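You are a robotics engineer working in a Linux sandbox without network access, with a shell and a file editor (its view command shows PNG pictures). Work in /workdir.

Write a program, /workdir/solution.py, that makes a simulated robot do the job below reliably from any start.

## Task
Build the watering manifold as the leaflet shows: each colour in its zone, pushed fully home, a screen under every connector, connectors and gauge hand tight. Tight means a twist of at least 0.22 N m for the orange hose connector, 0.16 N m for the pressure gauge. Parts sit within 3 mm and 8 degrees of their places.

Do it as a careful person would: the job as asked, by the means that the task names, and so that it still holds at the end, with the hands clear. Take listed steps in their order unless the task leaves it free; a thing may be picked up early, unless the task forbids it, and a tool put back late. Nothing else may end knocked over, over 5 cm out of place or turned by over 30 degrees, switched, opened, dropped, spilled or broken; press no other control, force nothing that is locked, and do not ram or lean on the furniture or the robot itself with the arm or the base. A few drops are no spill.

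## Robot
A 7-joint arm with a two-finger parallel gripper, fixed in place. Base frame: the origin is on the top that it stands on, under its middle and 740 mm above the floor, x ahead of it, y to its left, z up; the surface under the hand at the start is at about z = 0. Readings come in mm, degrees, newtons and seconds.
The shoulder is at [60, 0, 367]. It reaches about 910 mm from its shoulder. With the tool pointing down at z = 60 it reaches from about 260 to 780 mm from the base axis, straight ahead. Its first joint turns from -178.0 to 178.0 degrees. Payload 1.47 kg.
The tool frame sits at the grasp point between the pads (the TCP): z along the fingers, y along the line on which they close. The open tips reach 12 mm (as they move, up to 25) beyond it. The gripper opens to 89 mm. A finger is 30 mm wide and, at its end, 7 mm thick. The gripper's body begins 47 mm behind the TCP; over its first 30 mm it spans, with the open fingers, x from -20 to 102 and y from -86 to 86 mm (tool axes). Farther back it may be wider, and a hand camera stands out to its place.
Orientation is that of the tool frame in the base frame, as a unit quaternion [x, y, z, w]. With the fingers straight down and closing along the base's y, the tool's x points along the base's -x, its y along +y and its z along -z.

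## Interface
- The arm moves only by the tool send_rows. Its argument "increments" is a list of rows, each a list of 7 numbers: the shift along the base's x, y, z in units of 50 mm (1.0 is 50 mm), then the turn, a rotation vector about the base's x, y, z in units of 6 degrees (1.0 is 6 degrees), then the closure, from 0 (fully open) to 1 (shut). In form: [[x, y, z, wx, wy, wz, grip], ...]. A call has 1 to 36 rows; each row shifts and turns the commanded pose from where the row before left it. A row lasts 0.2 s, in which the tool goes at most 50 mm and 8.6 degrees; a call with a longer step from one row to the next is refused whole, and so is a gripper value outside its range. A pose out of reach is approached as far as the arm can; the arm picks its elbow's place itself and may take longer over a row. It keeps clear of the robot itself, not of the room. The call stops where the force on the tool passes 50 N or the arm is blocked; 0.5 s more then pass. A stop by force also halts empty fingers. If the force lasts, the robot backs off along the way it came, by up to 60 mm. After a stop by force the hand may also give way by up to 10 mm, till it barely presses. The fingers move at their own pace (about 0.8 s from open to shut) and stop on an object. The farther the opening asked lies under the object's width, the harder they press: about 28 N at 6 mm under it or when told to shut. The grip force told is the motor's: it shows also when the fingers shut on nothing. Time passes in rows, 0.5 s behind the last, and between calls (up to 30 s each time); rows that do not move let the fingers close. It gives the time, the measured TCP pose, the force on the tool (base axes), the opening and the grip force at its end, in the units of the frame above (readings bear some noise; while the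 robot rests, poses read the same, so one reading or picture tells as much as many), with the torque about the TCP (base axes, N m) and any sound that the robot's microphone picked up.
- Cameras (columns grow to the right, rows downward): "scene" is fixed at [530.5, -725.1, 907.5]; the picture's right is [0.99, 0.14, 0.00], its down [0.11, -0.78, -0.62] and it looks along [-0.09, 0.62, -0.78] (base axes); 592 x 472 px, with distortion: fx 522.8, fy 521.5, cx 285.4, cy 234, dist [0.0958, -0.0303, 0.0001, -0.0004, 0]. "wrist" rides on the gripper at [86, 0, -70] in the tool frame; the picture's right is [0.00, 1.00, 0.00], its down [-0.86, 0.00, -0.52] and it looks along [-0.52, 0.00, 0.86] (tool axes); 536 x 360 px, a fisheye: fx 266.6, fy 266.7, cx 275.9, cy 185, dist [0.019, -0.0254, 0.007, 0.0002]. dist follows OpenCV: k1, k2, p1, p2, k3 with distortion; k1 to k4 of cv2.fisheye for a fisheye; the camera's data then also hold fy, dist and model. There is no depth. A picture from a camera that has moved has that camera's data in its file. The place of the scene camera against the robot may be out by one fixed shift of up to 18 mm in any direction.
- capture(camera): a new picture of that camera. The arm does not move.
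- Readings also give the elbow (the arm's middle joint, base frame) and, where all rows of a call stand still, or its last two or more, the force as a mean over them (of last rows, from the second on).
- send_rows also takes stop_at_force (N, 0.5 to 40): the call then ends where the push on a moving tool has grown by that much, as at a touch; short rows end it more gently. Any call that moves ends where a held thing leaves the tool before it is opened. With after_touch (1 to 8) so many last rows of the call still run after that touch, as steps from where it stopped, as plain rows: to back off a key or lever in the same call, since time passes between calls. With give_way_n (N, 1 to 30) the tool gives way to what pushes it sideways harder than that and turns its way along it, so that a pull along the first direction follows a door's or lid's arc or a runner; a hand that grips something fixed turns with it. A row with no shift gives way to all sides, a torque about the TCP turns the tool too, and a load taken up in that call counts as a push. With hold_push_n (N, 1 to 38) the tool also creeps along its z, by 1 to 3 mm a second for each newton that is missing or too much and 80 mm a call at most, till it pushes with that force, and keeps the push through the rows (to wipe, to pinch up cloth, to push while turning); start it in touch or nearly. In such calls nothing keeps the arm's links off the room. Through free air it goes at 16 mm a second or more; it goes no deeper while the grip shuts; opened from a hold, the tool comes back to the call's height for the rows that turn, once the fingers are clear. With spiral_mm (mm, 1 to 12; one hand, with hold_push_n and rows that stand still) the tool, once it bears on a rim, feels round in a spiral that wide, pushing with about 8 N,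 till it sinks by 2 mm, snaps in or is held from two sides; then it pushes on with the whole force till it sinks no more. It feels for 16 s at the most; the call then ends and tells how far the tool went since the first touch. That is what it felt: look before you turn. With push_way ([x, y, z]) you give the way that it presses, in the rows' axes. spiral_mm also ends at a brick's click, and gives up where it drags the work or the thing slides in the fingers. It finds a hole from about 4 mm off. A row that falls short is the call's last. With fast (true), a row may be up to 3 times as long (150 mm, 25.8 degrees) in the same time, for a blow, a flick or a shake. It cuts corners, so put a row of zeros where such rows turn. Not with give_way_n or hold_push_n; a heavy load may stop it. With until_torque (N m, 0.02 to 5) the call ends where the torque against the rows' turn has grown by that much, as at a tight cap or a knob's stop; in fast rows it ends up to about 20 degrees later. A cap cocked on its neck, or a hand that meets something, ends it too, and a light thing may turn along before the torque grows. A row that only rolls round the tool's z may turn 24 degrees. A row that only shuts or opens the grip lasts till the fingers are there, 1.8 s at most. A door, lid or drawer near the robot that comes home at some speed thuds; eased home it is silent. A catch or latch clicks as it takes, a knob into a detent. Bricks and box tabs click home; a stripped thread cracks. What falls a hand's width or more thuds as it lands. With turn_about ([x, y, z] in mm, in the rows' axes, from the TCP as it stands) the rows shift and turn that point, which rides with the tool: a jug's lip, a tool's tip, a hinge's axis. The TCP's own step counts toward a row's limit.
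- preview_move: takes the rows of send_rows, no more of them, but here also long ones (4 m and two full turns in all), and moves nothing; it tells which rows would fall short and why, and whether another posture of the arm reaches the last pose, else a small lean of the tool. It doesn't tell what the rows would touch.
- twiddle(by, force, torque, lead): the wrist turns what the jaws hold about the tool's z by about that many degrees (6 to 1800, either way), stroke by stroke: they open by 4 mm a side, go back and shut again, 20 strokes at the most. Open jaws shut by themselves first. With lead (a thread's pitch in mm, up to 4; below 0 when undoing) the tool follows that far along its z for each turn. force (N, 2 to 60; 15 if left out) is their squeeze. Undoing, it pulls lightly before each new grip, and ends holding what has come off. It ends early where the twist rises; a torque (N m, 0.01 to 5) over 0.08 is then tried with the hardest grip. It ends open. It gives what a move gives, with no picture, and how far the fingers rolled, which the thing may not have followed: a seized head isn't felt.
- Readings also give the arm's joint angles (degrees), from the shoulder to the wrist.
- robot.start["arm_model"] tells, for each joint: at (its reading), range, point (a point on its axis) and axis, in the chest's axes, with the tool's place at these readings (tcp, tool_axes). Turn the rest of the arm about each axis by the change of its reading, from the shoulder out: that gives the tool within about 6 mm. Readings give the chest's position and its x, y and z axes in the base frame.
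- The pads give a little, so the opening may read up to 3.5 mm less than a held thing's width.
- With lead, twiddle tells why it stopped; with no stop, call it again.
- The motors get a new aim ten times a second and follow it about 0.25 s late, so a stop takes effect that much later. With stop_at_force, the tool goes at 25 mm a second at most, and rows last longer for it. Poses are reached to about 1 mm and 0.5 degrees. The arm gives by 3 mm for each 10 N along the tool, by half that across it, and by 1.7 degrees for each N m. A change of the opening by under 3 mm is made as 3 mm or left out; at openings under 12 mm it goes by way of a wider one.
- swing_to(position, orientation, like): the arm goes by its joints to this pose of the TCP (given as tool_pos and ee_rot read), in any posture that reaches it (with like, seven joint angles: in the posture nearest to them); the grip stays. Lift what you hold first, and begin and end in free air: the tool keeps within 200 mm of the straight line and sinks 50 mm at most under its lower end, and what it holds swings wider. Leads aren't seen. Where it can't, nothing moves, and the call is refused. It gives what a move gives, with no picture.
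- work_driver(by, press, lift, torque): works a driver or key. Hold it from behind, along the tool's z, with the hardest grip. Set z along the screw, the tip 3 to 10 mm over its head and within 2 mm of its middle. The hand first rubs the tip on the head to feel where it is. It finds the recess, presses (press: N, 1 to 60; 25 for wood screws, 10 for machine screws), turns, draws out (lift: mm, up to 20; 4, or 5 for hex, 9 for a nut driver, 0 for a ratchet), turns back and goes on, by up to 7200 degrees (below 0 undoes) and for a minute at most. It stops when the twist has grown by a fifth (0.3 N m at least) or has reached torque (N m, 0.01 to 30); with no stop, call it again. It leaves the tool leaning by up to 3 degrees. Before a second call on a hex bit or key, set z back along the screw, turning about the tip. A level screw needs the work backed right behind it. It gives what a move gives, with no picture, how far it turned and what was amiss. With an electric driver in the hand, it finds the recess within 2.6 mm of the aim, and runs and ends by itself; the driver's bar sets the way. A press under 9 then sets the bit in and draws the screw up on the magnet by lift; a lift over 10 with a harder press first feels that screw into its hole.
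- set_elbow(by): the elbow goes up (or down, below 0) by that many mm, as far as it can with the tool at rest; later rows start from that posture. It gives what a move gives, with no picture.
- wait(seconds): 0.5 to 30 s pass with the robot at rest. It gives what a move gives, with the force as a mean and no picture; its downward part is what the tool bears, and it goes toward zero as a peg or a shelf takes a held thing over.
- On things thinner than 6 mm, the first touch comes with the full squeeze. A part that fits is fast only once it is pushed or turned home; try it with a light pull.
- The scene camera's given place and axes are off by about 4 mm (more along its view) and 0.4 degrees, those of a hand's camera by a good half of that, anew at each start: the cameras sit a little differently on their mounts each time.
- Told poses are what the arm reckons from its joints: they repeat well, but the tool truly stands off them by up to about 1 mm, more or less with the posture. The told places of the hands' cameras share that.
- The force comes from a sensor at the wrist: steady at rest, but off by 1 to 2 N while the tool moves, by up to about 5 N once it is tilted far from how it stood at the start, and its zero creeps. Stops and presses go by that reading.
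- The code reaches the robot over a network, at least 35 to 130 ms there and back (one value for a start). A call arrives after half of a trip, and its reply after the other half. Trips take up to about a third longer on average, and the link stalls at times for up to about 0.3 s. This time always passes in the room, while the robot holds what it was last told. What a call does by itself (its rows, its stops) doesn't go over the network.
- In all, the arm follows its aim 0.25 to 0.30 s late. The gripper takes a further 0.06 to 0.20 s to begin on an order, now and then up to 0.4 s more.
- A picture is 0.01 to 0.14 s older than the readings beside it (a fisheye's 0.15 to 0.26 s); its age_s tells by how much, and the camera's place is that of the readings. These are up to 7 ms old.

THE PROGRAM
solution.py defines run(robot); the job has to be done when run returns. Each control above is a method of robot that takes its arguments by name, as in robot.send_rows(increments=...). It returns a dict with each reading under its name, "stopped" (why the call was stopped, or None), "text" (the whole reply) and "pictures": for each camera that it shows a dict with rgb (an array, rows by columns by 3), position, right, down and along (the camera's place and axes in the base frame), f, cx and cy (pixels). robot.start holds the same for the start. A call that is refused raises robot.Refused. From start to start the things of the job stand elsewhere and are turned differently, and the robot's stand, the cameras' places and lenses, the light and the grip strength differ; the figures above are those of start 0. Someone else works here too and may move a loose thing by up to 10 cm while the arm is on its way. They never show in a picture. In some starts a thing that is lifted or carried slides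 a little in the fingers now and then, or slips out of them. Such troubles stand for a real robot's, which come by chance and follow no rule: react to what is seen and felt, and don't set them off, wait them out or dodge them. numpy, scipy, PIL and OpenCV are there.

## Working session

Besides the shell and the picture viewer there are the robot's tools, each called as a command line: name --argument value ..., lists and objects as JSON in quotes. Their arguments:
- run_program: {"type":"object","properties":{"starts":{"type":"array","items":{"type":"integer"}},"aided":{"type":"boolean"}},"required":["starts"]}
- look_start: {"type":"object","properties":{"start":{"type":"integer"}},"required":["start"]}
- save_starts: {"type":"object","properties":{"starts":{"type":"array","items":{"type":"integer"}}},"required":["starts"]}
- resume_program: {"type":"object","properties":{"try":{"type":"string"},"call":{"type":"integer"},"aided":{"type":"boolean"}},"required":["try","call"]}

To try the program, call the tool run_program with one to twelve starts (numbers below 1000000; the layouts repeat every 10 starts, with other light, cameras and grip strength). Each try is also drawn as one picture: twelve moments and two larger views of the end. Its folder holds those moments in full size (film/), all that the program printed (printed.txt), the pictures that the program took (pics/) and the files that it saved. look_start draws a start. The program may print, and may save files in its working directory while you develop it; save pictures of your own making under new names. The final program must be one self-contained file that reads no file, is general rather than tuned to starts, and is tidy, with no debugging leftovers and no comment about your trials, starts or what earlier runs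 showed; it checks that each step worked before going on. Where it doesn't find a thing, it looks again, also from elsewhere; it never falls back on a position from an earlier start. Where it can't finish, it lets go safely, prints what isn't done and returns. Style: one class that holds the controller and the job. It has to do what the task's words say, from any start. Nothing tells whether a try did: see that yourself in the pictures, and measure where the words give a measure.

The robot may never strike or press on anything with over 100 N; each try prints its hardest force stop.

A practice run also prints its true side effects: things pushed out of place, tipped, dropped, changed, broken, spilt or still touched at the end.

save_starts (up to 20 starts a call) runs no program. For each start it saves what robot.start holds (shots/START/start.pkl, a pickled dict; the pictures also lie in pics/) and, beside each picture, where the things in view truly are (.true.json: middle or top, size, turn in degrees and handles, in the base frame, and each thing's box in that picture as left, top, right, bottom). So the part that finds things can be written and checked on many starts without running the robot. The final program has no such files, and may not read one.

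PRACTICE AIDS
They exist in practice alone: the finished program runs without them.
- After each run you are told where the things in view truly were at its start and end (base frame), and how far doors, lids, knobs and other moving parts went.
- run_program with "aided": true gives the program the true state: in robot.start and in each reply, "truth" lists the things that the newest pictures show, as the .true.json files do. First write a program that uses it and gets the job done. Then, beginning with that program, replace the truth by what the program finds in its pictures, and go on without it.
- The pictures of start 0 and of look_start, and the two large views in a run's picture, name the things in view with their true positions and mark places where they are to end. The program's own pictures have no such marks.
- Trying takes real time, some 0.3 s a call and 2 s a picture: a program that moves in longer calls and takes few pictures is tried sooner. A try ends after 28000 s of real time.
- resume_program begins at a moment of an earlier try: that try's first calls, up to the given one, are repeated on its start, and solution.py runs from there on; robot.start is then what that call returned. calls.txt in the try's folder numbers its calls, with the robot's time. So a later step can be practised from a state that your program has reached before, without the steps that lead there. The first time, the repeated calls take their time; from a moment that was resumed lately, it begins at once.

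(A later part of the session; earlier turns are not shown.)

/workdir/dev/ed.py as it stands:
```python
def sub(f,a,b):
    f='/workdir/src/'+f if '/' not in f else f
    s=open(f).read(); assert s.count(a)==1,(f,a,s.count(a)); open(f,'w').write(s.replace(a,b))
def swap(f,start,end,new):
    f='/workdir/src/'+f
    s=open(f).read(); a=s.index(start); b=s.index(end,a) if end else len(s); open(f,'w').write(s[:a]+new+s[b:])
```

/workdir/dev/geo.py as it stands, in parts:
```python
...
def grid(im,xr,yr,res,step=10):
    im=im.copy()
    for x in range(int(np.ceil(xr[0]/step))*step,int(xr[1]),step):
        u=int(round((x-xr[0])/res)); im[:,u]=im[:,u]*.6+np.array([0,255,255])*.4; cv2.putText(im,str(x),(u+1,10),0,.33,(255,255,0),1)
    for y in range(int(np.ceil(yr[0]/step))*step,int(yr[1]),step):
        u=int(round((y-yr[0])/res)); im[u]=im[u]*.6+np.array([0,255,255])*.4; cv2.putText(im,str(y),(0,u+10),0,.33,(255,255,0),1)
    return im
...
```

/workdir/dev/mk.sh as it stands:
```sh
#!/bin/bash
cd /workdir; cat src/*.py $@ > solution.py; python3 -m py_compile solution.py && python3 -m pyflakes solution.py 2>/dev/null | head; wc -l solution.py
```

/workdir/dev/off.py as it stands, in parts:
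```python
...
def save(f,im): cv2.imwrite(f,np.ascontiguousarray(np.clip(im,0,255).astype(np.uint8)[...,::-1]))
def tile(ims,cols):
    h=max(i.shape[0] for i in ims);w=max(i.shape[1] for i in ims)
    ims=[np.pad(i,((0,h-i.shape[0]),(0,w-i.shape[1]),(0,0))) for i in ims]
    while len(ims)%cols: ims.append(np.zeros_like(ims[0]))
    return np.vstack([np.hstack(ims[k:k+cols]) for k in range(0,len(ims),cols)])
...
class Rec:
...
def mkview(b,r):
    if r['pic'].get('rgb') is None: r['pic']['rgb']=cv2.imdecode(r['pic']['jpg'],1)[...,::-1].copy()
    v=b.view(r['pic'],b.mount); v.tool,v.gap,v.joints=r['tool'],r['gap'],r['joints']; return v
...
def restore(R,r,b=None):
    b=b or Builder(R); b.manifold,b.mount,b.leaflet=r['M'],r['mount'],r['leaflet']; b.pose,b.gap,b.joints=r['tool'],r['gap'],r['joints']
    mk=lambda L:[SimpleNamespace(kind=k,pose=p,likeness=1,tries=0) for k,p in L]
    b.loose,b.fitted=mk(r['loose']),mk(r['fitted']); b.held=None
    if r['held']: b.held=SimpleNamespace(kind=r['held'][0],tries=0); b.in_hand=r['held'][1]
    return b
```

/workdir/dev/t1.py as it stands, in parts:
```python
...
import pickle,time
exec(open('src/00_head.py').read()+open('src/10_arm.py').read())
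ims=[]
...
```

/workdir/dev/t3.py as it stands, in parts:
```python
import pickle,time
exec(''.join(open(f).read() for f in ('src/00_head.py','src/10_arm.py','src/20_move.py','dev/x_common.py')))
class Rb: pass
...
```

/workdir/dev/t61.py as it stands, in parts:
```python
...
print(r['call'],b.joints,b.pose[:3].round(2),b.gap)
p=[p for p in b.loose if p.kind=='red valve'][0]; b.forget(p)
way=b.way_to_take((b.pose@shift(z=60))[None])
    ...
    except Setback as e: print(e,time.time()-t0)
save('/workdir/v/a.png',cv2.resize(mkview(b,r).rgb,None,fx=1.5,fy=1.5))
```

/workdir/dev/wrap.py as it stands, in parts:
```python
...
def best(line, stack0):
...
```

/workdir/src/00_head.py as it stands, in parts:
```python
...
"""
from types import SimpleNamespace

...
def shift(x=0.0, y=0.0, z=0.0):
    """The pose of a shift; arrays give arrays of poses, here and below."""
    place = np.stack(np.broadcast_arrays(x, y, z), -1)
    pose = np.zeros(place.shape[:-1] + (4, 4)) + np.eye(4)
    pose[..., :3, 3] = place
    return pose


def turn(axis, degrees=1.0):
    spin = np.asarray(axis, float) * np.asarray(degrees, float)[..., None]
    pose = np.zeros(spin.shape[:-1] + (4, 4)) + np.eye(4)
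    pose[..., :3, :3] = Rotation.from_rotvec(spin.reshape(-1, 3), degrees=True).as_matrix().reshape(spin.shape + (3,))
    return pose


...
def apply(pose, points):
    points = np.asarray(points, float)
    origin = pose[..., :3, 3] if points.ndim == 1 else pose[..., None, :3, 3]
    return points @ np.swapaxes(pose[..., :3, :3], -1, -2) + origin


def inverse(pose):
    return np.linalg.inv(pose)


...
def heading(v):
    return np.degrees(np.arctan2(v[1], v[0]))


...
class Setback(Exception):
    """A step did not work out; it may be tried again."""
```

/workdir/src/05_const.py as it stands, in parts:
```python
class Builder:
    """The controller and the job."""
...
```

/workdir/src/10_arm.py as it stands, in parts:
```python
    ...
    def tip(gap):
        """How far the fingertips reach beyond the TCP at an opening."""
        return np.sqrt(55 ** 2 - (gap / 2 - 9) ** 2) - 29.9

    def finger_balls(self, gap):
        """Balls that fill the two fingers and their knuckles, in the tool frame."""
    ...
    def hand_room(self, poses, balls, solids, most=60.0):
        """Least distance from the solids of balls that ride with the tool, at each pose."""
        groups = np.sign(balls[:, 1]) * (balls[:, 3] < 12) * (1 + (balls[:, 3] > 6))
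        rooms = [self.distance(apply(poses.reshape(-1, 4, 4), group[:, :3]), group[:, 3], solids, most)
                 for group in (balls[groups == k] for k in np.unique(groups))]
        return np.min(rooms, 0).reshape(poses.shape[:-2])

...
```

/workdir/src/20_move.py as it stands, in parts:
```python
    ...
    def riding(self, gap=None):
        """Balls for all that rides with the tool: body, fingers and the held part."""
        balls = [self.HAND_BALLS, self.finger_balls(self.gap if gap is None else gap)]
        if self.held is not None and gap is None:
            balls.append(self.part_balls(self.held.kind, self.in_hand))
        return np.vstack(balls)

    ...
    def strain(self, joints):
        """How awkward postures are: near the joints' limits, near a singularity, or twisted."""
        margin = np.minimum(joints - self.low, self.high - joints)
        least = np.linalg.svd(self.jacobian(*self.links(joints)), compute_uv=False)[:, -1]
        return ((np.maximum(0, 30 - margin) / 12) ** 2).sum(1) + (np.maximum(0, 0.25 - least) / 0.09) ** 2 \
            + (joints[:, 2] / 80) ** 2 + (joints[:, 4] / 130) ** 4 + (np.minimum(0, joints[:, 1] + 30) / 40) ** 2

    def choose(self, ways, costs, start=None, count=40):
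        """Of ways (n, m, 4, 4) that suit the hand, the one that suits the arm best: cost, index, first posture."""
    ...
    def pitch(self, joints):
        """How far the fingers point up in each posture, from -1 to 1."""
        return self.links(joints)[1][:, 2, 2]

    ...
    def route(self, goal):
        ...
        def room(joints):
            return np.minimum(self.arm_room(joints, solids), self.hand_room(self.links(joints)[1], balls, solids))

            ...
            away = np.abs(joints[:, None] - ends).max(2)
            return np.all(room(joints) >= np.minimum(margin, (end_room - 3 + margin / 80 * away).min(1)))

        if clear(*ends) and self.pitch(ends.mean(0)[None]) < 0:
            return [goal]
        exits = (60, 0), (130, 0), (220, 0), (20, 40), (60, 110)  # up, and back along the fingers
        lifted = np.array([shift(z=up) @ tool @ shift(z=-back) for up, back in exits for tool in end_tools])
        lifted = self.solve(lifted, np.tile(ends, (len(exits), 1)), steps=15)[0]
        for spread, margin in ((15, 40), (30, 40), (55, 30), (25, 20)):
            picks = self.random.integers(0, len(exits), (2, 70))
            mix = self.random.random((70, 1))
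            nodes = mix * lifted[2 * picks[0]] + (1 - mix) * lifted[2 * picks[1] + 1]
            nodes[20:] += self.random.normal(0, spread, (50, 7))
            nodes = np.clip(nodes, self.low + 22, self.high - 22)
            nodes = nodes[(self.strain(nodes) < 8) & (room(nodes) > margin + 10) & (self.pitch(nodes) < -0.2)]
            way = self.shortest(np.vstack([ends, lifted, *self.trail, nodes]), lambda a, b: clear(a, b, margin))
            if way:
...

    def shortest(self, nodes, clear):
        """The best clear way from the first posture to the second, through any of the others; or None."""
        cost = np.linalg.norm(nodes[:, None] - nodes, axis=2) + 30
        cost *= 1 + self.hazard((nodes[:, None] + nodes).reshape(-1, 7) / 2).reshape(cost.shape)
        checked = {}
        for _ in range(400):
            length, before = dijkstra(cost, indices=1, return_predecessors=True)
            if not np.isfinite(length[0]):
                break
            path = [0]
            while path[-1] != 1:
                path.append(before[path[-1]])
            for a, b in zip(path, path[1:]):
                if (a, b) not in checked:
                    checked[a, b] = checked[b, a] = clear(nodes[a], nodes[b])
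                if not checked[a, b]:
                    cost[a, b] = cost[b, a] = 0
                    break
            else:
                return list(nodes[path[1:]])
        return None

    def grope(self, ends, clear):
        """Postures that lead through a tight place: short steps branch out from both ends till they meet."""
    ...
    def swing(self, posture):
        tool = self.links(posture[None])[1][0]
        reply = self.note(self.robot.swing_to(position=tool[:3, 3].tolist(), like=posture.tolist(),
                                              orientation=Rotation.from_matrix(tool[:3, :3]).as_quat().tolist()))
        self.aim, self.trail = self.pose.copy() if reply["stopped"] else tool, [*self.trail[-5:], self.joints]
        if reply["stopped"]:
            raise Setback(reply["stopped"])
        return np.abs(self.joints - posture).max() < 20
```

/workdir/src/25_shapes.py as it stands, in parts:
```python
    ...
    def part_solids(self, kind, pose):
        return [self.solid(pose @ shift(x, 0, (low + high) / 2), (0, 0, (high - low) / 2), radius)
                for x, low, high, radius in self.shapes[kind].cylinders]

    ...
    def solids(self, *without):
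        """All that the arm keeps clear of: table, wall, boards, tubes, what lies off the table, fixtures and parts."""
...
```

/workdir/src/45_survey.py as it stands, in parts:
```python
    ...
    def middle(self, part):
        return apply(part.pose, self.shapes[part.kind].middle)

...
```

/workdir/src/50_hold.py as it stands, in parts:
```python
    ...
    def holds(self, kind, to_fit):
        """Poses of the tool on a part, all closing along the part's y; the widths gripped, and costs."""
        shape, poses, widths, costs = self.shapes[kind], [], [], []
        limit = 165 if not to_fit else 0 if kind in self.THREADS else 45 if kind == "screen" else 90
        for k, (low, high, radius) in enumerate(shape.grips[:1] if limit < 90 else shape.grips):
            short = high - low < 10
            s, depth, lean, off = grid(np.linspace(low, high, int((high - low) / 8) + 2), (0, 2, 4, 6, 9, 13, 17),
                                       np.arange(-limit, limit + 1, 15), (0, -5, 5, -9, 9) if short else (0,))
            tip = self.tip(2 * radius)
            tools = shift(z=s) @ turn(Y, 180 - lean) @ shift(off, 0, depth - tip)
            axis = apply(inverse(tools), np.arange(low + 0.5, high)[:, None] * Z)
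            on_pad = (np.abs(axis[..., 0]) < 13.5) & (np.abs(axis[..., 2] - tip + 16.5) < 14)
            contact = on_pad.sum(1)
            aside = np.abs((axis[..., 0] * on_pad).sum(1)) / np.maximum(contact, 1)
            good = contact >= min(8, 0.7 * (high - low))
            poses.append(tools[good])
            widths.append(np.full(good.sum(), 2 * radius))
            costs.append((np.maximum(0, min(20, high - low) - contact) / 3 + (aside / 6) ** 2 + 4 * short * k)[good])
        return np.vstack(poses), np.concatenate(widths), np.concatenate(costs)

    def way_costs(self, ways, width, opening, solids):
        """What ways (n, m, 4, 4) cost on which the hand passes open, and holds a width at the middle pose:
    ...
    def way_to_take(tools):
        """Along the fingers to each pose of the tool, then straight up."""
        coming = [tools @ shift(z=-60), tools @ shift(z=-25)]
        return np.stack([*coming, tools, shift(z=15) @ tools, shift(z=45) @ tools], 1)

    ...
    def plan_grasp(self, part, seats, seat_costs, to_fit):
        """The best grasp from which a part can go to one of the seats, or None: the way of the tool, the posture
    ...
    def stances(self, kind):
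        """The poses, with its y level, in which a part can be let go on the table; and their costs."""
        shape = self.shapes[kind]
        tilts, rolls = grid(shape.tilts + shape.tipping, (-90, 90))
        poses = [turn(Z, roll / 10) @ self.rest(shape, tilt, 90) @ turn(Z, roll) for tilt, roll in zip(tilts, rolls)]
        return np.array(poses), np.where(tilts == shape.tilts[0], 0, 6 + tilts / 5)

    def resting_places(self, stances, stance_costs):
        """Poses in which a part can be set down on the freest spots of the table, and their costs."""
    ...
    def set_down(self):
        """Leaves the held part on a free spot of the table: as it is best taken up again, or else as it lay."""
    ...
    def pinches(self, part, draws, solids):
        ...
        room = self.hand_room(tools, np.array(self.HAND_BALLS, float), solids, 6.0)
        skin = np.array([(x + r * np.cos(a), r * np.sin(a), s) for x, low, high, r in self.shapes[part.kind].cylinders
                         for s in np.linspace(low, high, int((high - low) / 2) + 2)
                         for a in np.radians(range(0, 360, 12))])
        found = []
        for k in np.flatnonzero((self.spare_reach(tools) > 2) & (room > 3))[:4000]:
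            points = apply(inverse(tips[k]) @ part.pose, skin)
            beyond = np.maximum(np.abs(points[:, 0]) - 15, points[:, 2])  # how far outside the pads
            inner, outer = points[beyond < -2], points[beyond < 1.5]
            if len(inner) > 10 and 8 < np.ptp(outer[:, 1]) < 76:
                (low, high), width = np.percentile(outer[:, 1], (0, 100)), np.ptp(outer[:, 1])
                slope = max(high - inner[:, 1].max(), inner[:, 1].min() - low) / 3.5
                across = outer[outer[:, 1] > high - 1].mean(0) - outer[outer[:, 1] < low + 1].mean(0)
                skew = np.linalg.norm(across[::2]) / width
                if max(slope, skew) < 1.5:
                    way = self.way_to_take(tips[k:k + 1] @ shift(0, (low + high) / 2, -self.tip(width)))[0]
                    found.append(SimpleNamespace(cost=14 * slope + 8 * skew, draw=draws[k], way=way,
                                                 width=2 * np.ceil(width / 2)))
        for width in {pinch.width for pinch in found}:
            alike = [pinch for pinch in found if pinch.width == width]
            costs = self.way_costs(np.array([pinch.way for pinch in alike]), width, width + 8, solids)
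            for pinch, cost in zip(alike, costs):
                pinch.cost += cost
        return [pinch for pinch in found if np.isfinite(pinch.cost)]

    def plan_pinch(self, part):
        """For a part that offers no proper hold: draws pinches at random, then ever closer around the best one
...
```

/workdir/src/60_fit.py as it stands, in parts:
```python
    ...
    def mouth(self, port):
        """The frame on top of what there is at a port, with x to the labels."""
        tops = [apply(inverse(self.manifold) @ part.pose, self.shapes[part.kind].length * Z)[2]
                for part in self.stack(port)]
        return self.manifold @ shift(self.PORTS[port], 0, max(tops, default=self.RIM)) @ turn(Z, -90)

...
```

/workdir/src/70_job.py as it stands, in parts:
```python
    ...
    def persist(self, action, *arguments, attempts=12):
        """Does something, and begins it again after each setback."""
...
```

View /workdir/runs/063_start466/film.png

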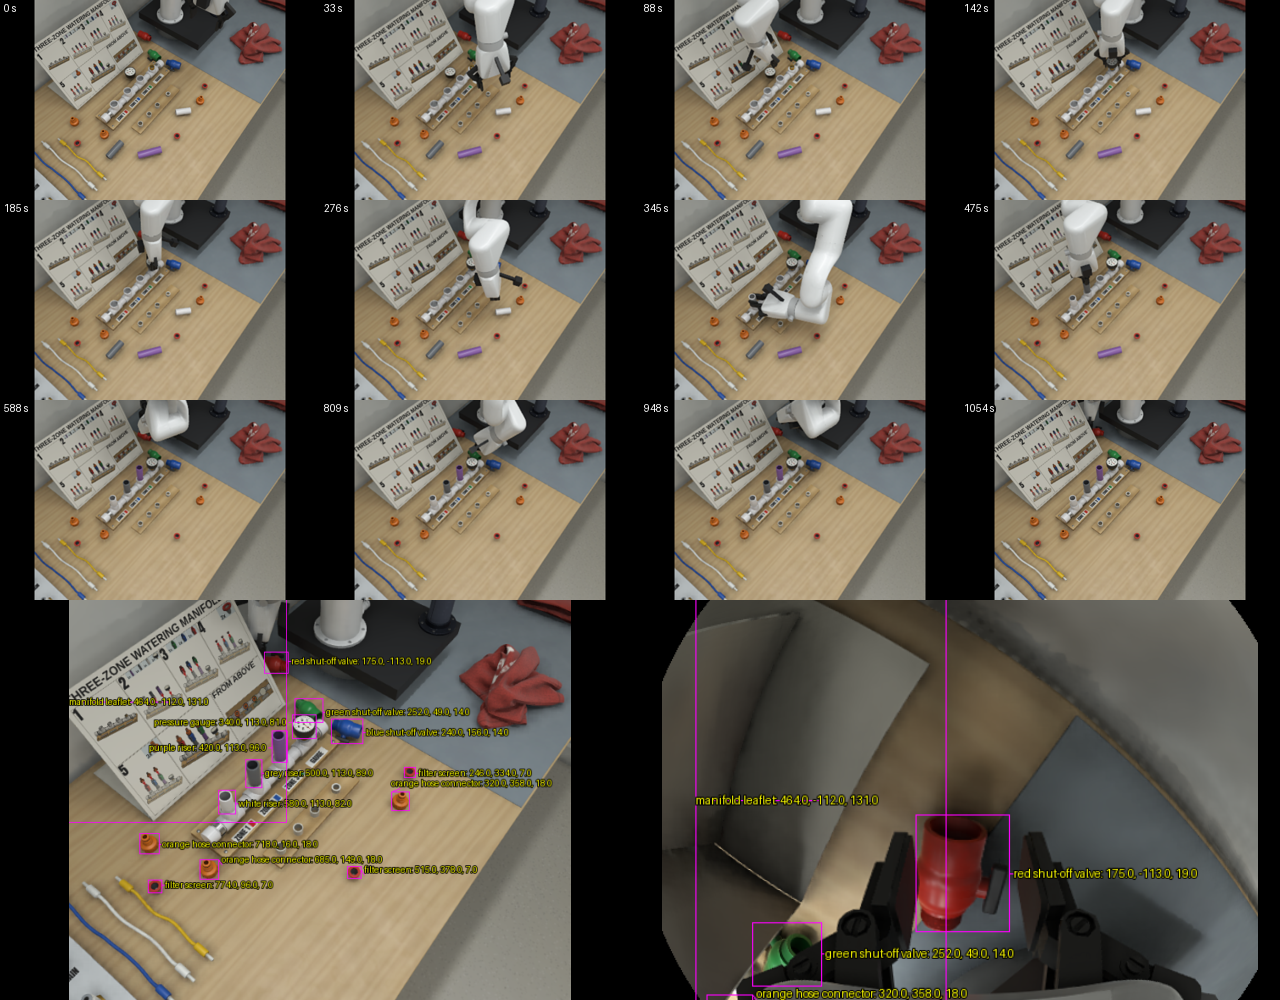

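```bash
cd /workdir/dev && export OMP_NUM_THREADS=1 OPENBLAS_NUM_THREADS=1 && cat > t63.py <<'E'
from sim import *
R=Rec('/workdir/v/rec466.pkl'); r=[r for r in R.rec if r['call']>338][0]; b=restore(R,r)
for p in b.fitted: p.port=0
p=[p for p in b.loose if p.kind=='red valve'][0]; print(p.pose.round(2), (inverse(b.manifold)@b.leaflet).round(2), b.leaflet[:3,3])
S=b.solids(p); holds,widths,costs=b.holds(p.kind,False)
turns=p.pose@turn(Z,heading(p.pose[2])+np.arange(0,360,5))
i,a=grid(np.arange(len(holds)),np.arange(len(turns))); T=turns[a]@holds[i]; k=T[:,2,2]<0.1; T,i,a=T[k],i[k],a[k]
own=b.part_solids(p.kind,p.pose)
for w in np.unique(widths):
    k=np.flatnonzero(widths[i]==w); k=k[b.hand_room(T[k],b.riding(w+1),own,1.)>-0.3]
    k=k[b.hand_room(T[k],b.finger_balls(w+6),S[:1],6.)>0.8]
    rf=b.hand_room(T[k],b.finger_balls(w+6),S[1:],10.); rb=b.hand_room(T[k],np.array(b.HAND_BALLS,float),S,20.)
    m=np.minimum(rf,rb-4); o=np.argsort(-m); print('width',w,len(k),(m>0.8).sum())
    seen=set()
    for j in o[:3000]:
        key=tuple((T[k[j],:3,::2]*4).round().ravel())
        if key in seen or len(seen)>11: continue
        seen.add(key); way=b.way_to_take(T[k[j]][None])
        c=b.way_costs(way,w,w+6,S); best=b.choose(np.repeat(way,10,0),np.zeros(10))
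        print('  rf %.1f rb %.1f'%(rf[j],rb[j]),'z',T[k[j],:3,2],'x',T[k[j],:3,0],'s %d'%apply(holds[i[k[j]]],(0,0,20))[2],'cost',costs[i[k[j]]].round(1),c,best and (round(best[0],1),best[2].round()))
ims=[mkview(b,r).rgb for r in R.rec if 328<r['call']<=350]; save('/workdir/v/a.png',tile(ims,2))
E
python3 t63.py
```

```text
[[ -0.85  -0.53  -0.08 179.13]
 [ -0.06  -0.05   1.   -97.86]
 [ -0.53   0.85   0.02  15.83]
 [  0.     0.     0.     1.  ]] [[  1.     0.02   0.    -1.38]
 [ -0.02   1.     0.   130.68]
 [  0.     0.     1.     0.  ]
 [  0.     0.     0.     1.  ]] [461.06 -18.64  -3.1 ]
width 26.0 62 0
  rf -16.6 rb -18.0 z [-0.02 -0.86 -0.51] x [ 0.19 -0.5   0.84] s 60 cost 1.7 [inf] None
  rf -18.4 rb -18.1 z [ 0.03 -0.96 -0.27] x [ 0.19 -0.26  0.95] s 60 cost 1.7 [inf] None
  rf -21.3 rb -20.9 z [ 0.05 -0.96 -0.27] x [ 0.1  -0.27  0.96] s 58 cost 1.0 [inf] None
  rf -20.7 rb -23.6 z [ 0.02 -0.86 -0.51] x [ 0.11 -0.51  0.85] s 60 cost 1.7 [inf] None
  rf -26.6 rb -30.8 z [ 0.12 -0.96 -0.27] x [-0.15 -0.29  0.95] s 57 cost 1.1 [inf] None
  rf -16.6 rb -32.6 z [-0.02 -0.86 -0.51] x [-0.19  0.5  -0.84] s 60 cost 1.7 [inf] None
  rf -20.7 rb -33.0 z [ 0.02 -0.86 -0.51] x [-0.11  0.51 -0.85] s 60 cost 1.7 [inf] None
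  rf -21.9 rb -38.1 z [ 0.08 -1.   -0.02] x [ 0.09 -0.01  1.  ] s 60 cost 1.7 [inf] None
  rf -31.1 rb -39.1 z [ 0.15 -0.85 -0.51] x [ 0.11  0.52 -0.84] s 60 cost 1.7 [inf] None
  rf -31.1 rb -39.5 z [ 0.15 -0.85 -0.51] x [-0.11 -0.52  0.84] s 60 cost 1.7 [inf] None
  rf -26.6 rb -64.0 z [ 0.12 -0.96 -0.27] x [ 0.15  0.29 -0.95] s 57 cost 1.1 [inf] None
  rf -18.8 rb -64.0 z [ 0.03 -0.96 -0.27] x [-0.19  0.26 -0.95] s 57 cost 1.1 [inf] None
width 33.6 504 0
  rf 0.1 rb 5.8 z [-0.26  0.5  -0.83] x [0.06 0.87 0.5 ] s 6 cost 3.4 [inf] None
  rf -7.2 rb -4.1 z [-0.15 -0.26 -0.96] x [-0.12  0.96 -0.24] s 0 cost 4.0 [inf] (np.float64(6.0), array([ 20.,  13., -11., 162., 147., -20., 126.]))
  rf -8.6 rb -2.0 z [-0.19 -0.5  -0.84] x [-0.2   0.86 -0.47] s 2 cost 5.0 [inf] (np.float64(3.3), array([ 44.,  29., -12., 155., 149., -27., 145.]))
  rf -8.8 rb -4.2 z [-0.19 -0.5  -0.84] x [ 0.2  -0.86  0.47] s 0 cost 2.3 [inf] (np.float64(3.1), array([ 31.,  29.,   2., 157., 136., -29., -20.]))
  rf 0.1 rb -5.3 z [-0.26  0.5  -0.83] x [-0.06 -0.87 -0.5 ] s 6 cost 3.4 [inf] None
  rf -8.1 rb -5.7 z [-0.11  0.51 -0.85] x [-0.02  0.86  0.51] s 2 cost 2.9 [inf] None
  rf -7.2 rb -5.9 z [-0.15 -0.26 -0.96] x [ 0.12 -0.96  0.24] s 0 cost 4.0 [inf] (np.float64(5.6), array([ 15.,  12.,  -6., 162., 144., -20., -50.]))
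  rf -6.4 rb -5.9 z [-0.19  0.26 -0.95] x [-0.03  0.96  0.27] s 1 cost 2.9 [inf] None
  rf -6.4 rb -5.9 z [-0.19  0.26 -0.95] x [ 0.03 -0.96 -0.27] s 1 cost 2.9 [inf] None
  rf -9.9 rb -5.8 z [-0.11  0.51 -0.85] x [ 0.02 -0.86 -0.51] s 6 cost 3.4 [inf] None
  rf -11.4 rb -5.7 z [-0.11 -0.5  -0.86] x [-0.15  0.86 -0.48] s 2 cost 5.0 [inf] (np.float64(4.5), array([ 58.,  27., -22., 159., 152., -22., 147.]))
  rf -11.4 rb -4.4 z [-0.11 -0.5  -0.86] x [ 0.15 -0.86  0.48] s 2 cost 5.0 [inf] (np.float64(5.6), array([  85.,   43.,  -69.,  160., -144.,  -23., -116.]))
width 38.8 488 0
  rf -2.5 rb 4.9 z [-0.31 -0.27 -0.91] x [-0.16  0.96 -0.23] s 41 cost 2.3 [inf] (np.float64(2.9), array([ -3.,  25.,  21., 151., 146., -33., 134.]))
  rf -2.8 rb 6.6 z [-0.26 -0.51 -0.82] x [-0.24  0.86 -0.46] s 27 cost 4.3 [inf] (np.float64(3.2), array([ 31.,  32.,   2., 148., 148., -35., 145.]))
  rf -3.0 rb 0.3 z [-0.26 -0.51 -0.82] x [ 0.24 -0.86  0.46] s 26 cost 2.2 [inf] (np.float64(2.1), array([ 18.,  33.,  16., 150., 138., -38., -23.]))
  rf -4.2 rb 2.8 z [-0.26  0.5  -0.83] x [0.06 0.87 0.5 ] s 30 cost 2.7 [inf] None
  rf -4.2 rb 2.8 z [-0.26  0.5  -0.83] x [-0.06 -0.87 -0.5 ] s 30 cost 2.7 [inf] None
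  rf -2.5 rb -0.8 z [-0.31 -0.27 -0.91] x [ 0.16 -0.96  0.23] s 41 cost 2.3 [inf] (np.float64(2.0), array([ -9.,  26.,  27., 152., 142., -34., -42.]))
  rf -5.1 rb 0.7 z [-0.24  0.7  -0.67] x [0.13 0.71 0.69] s 40 cost 1.5 [inf] None
  rf -5.3 rb -1.1 z [-0.24  0.7  -0.67] x [-0.13 -0.71 -0.69] s 39 cost 2.9 [inf] None
  rf -6.5 rb -3.3 z [-0.39 -0.27 -0.88] x [-0.18  0.96 -0.22] s 36 cost 2.0 [inf] (np.float64(3.2), array([ -7.,  30.,  22., 146., 146., -39., 129.]))
  rf -9.9 rb -5.6 z [-0.26 -0.   -0.97] x [-0.08  1.    0.02] s 42 cost 2.5 [inf] (np.float64(5.5), array([-48.,  21.,  42., 154., 148., -30., 111.]))
  rf -10.1 rb -5.8 z [-0.18  0.71 -0.68] x [-0.07 -0.7  -0.71] s 34 cost 2.5 [inf] None
  rf -10.1 rb -5.8 z [-0.18  0.71 -0.68] x [0.07 0.7  0.71] s 34 cost 2.5 [inf] None
```

View /workdir/v/a.png

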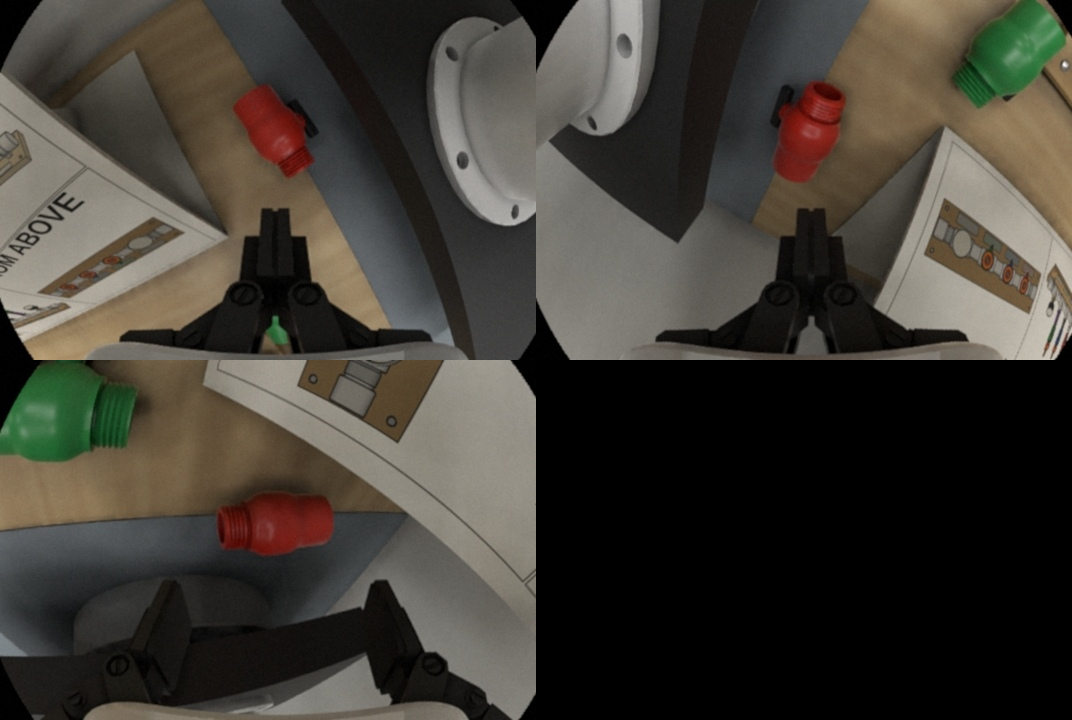

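```bash
cd /workdir/dev && export OMP_NUM_THREADS=1 OPENBLAS_NUM_THREADS=1 && python3 - <<'E'
from ed import *
swap('20_move.py','        for spread, margin in ((15, 40)','    def shortest(','''        for spread, margin in ((15, 40), (30, 40), (55, 30), (25, 20), (0, 15), (0, 7)):
            picks = self.random.integers(0, len(exits), (2, 70))
            mix = self.random.random((70, 1))
            nodes = mix * lifted[2 * picks[0]] + (1 - mix) * lifted[2 * picks[1] + 1]
            nodes[20:] += self.random.normal(0, spread, (50, 7))
            nodes = np.clip(nodes, self.low + 22, self.high - 22)
            nodes = nodes[(self.strain(nodes) < 8) & (room(nodes) > margin + 10) & (self.pitch(nodes) < -0.2)]
            if not spread:
                nodes = [*nodes[:10], *self.grope(ends, partial(clear, margin=margin))]
            way = self.shortest(np.vstack([ends, lifted, *self.trail, *nodes]), partial(clear, margin=margin))
            if way:
                return way
        self.dead_ends.append(goal)
        raise Setback("no clear way for the arm")

''')
sub('20_move.py','for _ in range(400):','for _ in range(40000 // len(nodes)):')
sub('20_move.py','self.trail[-5:]','self.trail[-11:]')
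sub('00_head.py','from types import','from functools import partial\nfrom types import')
sub('50_hold.py','''            short = high - low < 10
''','''            short = high - low < 14
''')
E
cat > t64.py <<'E'
from sim import *
for f,call in (('466',338),('406',316),('266',303),('466',361)):
    R=Rec(f'/workdir/v/rec{f}.pkl'); r=[r for r in R.rec if r['call']>call][0]; b=restore(R,r)
    for p in b.fitted: p.port=0
    p=[p for p in b.loose if p.kind=='red valve'][0]
    for name,fn in (('grasp',lambda: b.plan_grasp(p,*b.resting_places(*b.stances(p.kind)),to_fit=False)),('pinch',lambda:b.plan_pinch(p))):
        t0=time.time()
        try: pl=fn()
        except Setback as e: pl=None
        if pl:
            e=apply(pl.in_hand,np.array([[0,0,0],[0,0,33],[0,0,54],[0,0,65.8]])); e[:,2]-=b.tip(pl.width)
            print(f,name,pl.width,pl.opening,'z',pl.way[2,:3,2],'x',pl.way[2,:3,0],'axis in hand',e.round(1).tolist(),pl.posture.round(),'%.0fs'%(time.time()-t0),flush=True)
        else: print(f,name,None)
E
python3 t64.py; python3 t63.py | sed -n 9,22p
```

```text
466 grasp 26.0 32.0 z [-0.31 -0.27 -0.91] x [-0.16  0.96 -0.23] axis in hand [[-68.8, 0.0, 11.1], [-36.9, -0.0, 2.5], [-16.6, -0.0, -2.9], [-5.2, -0.0, -5.9]] [ 31.  -8. -24. 176. -28.  36. -63.] 5s
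466 pinch 26.0 34.0 z [-0.36 -0.23 -0.9 ] x [-0.14  0.97 -0.19] axis in hand [[-69.1, 0.9, 10.9], [-36.9, 0.4, 3.8], [-16.4, 0.1, -0.7], [-4.9, -0.1, -3.2]] [ -5.  27.  23. 147. 152. -36. 129.] 12s
406 grasp 26.0 36.0 z [-0.34 -0.04 -0.94] x [-0.09  1.   -0.01] axis in hand [[-68.5, 0.0, -4.0], [-35.5, -0.0, -4.0], [-14.5, -0.0, -4.0], [-2.7, -0.0, -4.0]] [-43.  29.  49. 151. 142. -37. 127.] 3s
406 pinch 26.0 34.0 z [-0.35 -0.15 -0.93] x [-0.12  0.99 -0.11] axis in hand [[-71.9, 0.3, 5.7], [-39.1, 0.1, 1.9], [-18.3, 0.0, -0.5], [-6.5, -0.0, -1.8]] [-24.  28.  40. 150. 145. -37. 133.] 12s
266 grasp 26.0 36.0 z [-0.31 -0.27 -0.91] x [-0.15  0.96 -0.23] axis in hand [[-66.5, 0.0, 11.4], [-34.6, 0.0, 2.9], [-14.3, 0.0, -2.6], [-2.9, 0.0, -5.6]] [ -4.  26.  28. 150. 147. -35. 139.] 3s
266 pinch 26.0 34.0 z [-0.39 -0.12 -0.91] x [-0.11  0.99 -0.09] axis in hand [[-75.4, -0.1, 4.5], [-42.6, -0.1, 0.9], [-21.8, -0.0, -1.5], [-10.0, 0.0, -2.8]] [-28.  31.  41. 147. 145. -40. 131.] 12s
466 grasp None
466 pinch 26.0 34.0 z [-0.26 -0.79 -0.56] x [ 0.49 -0.6   0.62] axis in hand [[30.8, 0.2, 46.5], [8.9, 0.1, 21.8], [-5.1, 0.0, 6.1], [-12.9, -0.0, -2.7]] [  9.  27.  24. 155. -45.  64. 148.] 17s
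  rf 10.0 rb 14.9 z [-0.46 -0.28 -0.84] x [-0.2   0.96 -0.21] s 68 cost 10.5 [4.24] (np.float64(3.7), array([  4.,   4.,   6., 166., -18.,  42., -72.]))
  rf 7.1 rb 14.2 z [-0.39 -0.27 -0.88] x [-0.18  0.96 -0.22] s 68 cost 10.5 [2.62] (np.float64(3.5), array([ -7.,  32.,  28., 145., 146., -40., 136.]))
  rf 4.6 rb 8.8 z [-0.34 -0.01 -0.94] x [-0.08  1.    0.02] s 68 cost 10.4 [0.5] (np.float64(4.6), array([-41.,  27.,  42., 150., 148., -35., 117.]))
  rf 4.4 rb 5.7 z [-0.34 -0.01 -0.94] x [ 0.08 -1.   -0.02] s 71 cost 11.9 [inf] (np.float64(3.3), array([-38.,  26.,  40., 149., 151., -34., -65.]))
  rf 1.6 rb 6.7 z [-0.31 -0.27 -0.91] x [-0.16  0.96 -0.23] s 68 cost 10.5 [3.17] (np.float64(4.0), array([  67.,   39.,  -60.,  151., -145.,  -35.,   55.]))
  rf 1.6 rb 5.9 z [-0.31 -0.27 -0.91] x [ 0.16 -0.96  0.23] s 68 cost 10.5 [inf] (np.float64(2.2), array([-10.,  28.,  35., 151., 141., -37., -35.]))
  rf 5.6 rb 1.9 z [-0.42 -0.02 -0.91] x [-0.08  1.    0.02] s 71 cost 11.9 [inf] (np.float64(5.6), array([-36.,  33.,  39., 145., 147., -40., 119.]))
  rf 5.2 rb 1.6 z [-0.42 -0.02 -0.91] x [ 0.08 -1.   -0.02] s 71 cost 11.9 [inf] (np.float64(4.8), array([-36.,  33.,  39., 144., 149., -40., -62.]))
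  rf -4.4 rb 0.1 z [-0.15 -0.87 -0.47] x [ 0.4  -0.48  0.78] s 55 cost 12.6 [inf] (np.float64(3.3), array([ 68.,  32., -13., 151., -20.,  57., 145.]))
  rf -6.0 rb -2.7 z [-0.19  0.26 -0.95] x [-0.03  0.96  0.27] s 67 cost 11.0 [inf] None
  rf 6.6 rb -2.7 z [-0.39 -0.27 -0.88] x [ 0.18 -0.96  0.22] s 70 cost 11.8 [inf] (np.float64(2.7), array([-12.,  34.,  35., 146., 142., -42., -38.]))
  rf -6.0 rb -3.4 z [-0.19  0.26 -0.95] x [ 0.03 -0.96 -0.27] s 67 cost 11.0 [inf] None
width 33.6 504 0
  rf 0.1 rb 5.8 z [-0.26  0.5  -0.83] x [0.06 0.87 0.5 ] s 6 cost 3.4 [inf] None
```

```bash
cd /workdir/dev && export OMP_NUM_THREADS=1 OPENBLAS_NUM_THREADS=1 && python3 - <<'E'
from ed import *
sub('50_hold.py','''            short = high - low < 14
''','''            short = high - low < (10 if to_fit else 18)  # such a stretch may be held off the pads' middle
''')
sub('50_hold.py','''            costs.append((np.maximum(0, min(20, high - low) - contact) / 3 + (aside / 6) ** 2 + 4 * short * k)[good])
''','''            cost = np.maximum(0, min(20, high - low) - contact) / 3 + (aside / 6) ** 2 + 4 * k * (kind == "screen")
            costs.append(cost[good])
''')
swap('50_hold.py','            inner, outer = points[beyond','        for width in {pinch','''            outer, beyond = points[beyond < 1.5], beyond[beyond < 1.5]
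            if np.sum(beyond < -2) > 10 and 8 < np.ptp(outer[:, 1]) < 76:
                (low, high), width = np.percentile(outer[:, 1], (0, 100)), np.ptp(outer[:, 1])
                # How much the part narrows from the pads' edges inward: the more, the sooner it is squeezed out.
                slopes = [max(np.min(side[beyond < -inset], initial=6)
                              for side in (high - outer[:, 1], outer[:, 1] - low)) / 3.5 for inset in (2, 5, 8)]
                across = outer[outer[:, 1] > high - 1].mean(0) - outer[outer[:, 1] < low + 1].mean(0)
                skew = np.linalg.norm(across[::2]) / width
                if max(slopes[0], skew) < 1.5:
                    way = self.way_to_take(tips[k:k + 1] @ shift(0, (low + high) / 2, -self.tip(width)))[0]
                    found.append(SimpleNamespace(cost=np.dot(slopes, (10, 6, 2)) + 8 * skew, draw=draws[k], way=way,
                                                 width=2 * np.ceil(width / 2)))
''')
E
python3 t64.py; cat x_t.py xt.sh x_r.py
```

```text
466 grasp 26.0 32.0 z [-0.31 -0.27 -0.91] x [-0.16  0.96 -0.23] axis in hand [[-68.8, 0.0, 11.1], [-36.9, -0.0, 2.5], [-16.6, -0.0, -2.9], [-5.2, -0.0, -5.9]] [ 31.  -8. -24. 176. -28.  36. -63.] 6s
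466 pinch 26.0 34.0 z [-0.36 -0.26 -0.9 ] x [-0.16  0.96 -0.21] axis in hand [[-68.8, 0.6, 11.6], [-36.8, 0.3, 3.5], [-16.5, 0.1, -1.6], [-5.0, -0.1, -4.5]] [ -0.  28.  21. 147. 152. -36. 131.] 13s
406 grasp 26.0 36.0 z [-0.34 -0.04 -0.94] x [-0.09  1.   -0.01] axis in hand [[-68.5, 0.0, -4.0], [-35.5, -0.0, -4.0], [-14.5, -0.0, -4.0], [-2.7, -0.0, -4.0]] [-43.  29.  49. 151. 142. -37. 127.] 8s
406 pinch 26.0 34.0 z [-0.36 -0.15 -0.92] x [-0.14  0.98 -0.1 ] axis in hand [[-71.2, -0.9, 2.5], [-38.4, -0.4, -1.2], [-17.5, -0.1, -3.5], [-5.8, 0.1, -4.9]] [-24.  29.  39. 149. 144. -38. 132.] 15s
266 grasp 26.0 36.0 z [-0.31 -0.27 -0.91] x [-0.15  0.96 -0.23] axis in hand [[-66.5, 0.0, 11.4], [-34.6, 0.0, 2.9], [-14.3, 0.0, -2.6], [-2.9, 0.0, -5.6]] [ -4.  26.  28. 150. 147. -35. 139.] 7s
266 pinch 26.0 34.0 z [-0.35 -0.18 -0.92] x [-0.12  0.98 -0.15] axis in hand [[-69.5, 1.0, 6.5], [-37.1, 0.5, 0.8], [-16.4, 0.1, -2.9], [-4.8, -0.1, -5.0]] [-19.  28.  36. 149. 146. -37. 135.] 13s
466 grasp None
466 pinch 26.0 34.0 z [-0.27 -0.79 -0.56] x [ 0.48 -0.61  0.63] axis in hand [[32.6, -0.6, 46.1], [10.6, -0.3, 21.5], [-3.4, -0.1, 5.8], [-11.2, 0.0, -3.0]] [ 20.  26.  15. 155. -41.  60. 145.] 17s
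import numpy as np
from scipy.spatial.transform import Rotation
def run(robot):
    last=[robot.start]
    def tr():
        p=np.array(last[0]['tool_pos']); d={}
        for cam in ('wrist','scene'):
            r=robot.capture(camera=cam)
            T=[t for t in r['truth'] or [] if np.linalg.norm(np.array(t['centre'][:2])-p[:2])<25 and t['centre'][2]>60]
            d.update({t['name'].split()[-1][0]:(t['yaw'],t['tilt'],t['centre'][2]) for t in T})
            if len(d)>=3: break
        return ('rel %d '%((d['v'][0]-d['c'][0])%360) if 'v' in d and 'c' in d else '')+' '.join('%s %d/%d/%d'%(k,*d[k]) for k in sorted(d))
    def S(tag,rows,g=1,see=True,**k):
        r=robot.send_rows(increments=[[x/50,y/50,z/50,0,0,w/6,g] for x,y,z,w in rows],**k); last[0]=r
        print(tag,'z',r['tool_pos'][2],'F',r['contact_force'],'Tz',r['torque'][2],'j7',r['joint angles'][6],r.get('heard') or '',(r['stopped'] or '')[11:32],tr() if see else '')
        return r
    def ydir(): return Rotation.from_quat(last[0]['ee_rot']).as_matrix()[:,1]
    O=(0,0,0,0)
    #BODY
#!/bin/bash
cd /workdir; cat dev/x_t.py - > solution.py; python3 -m py_compile solution.py
def run(robot):
    b=Builder(robot,shift(460,63,-2)@turn(Z,180))
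    b.open_to(45); b.send([[0,0,0,0,0,20]]*9); h=heading(-b.pose[:3,0]); t=hand([580,63,177.5],h); b.glide(t); b.trim(t)
    for d,dz in ((6,0),(8,0),(10,0),(12,0),(8,4)):
        b.open_to(0); b.glide(t@shift(y=d,z=dz))
        for k in range(2):
            b.send([[0,0,0,0,0,-3]]*4)
            print('side',d,'T',b.reply['torque'],'F',b.force,b.pose[:3,3],b.reply.get('heard')); yaws(b,'conn','valve','riser')
        b.glide(hand([580,63,177.5],heading(-b.pose[:3,0]))); b.open_to(45); b.glide(t); b.trim(t)
    yaws(b,'conn','valve','riser')
```

```bash
cd /workdir && cat > dev/x_f.py <<'E'

def _build(self):
    self.persist(self.survey, attempts=4)
    part = max(self.loose, key=lambda p: abs(np.hypot(*self.middle(p)[:2]) - 490))
    for p in self.loose: p.tries = 0 if p is part else 20
    seats = self.mouth(0) @ shift(z=50 if 'valve' in part.kind else 110) @ turn(Z, np.arange(-180, 180, 15))
    self.persist(self.fetch, part.kind, seats)
    print('got', part.kind); self.set_down()
Builder.build = _build
E
dev/mk.sh dev/x_f.py dev/x_log.py
```

```text
1768 solution.py
```

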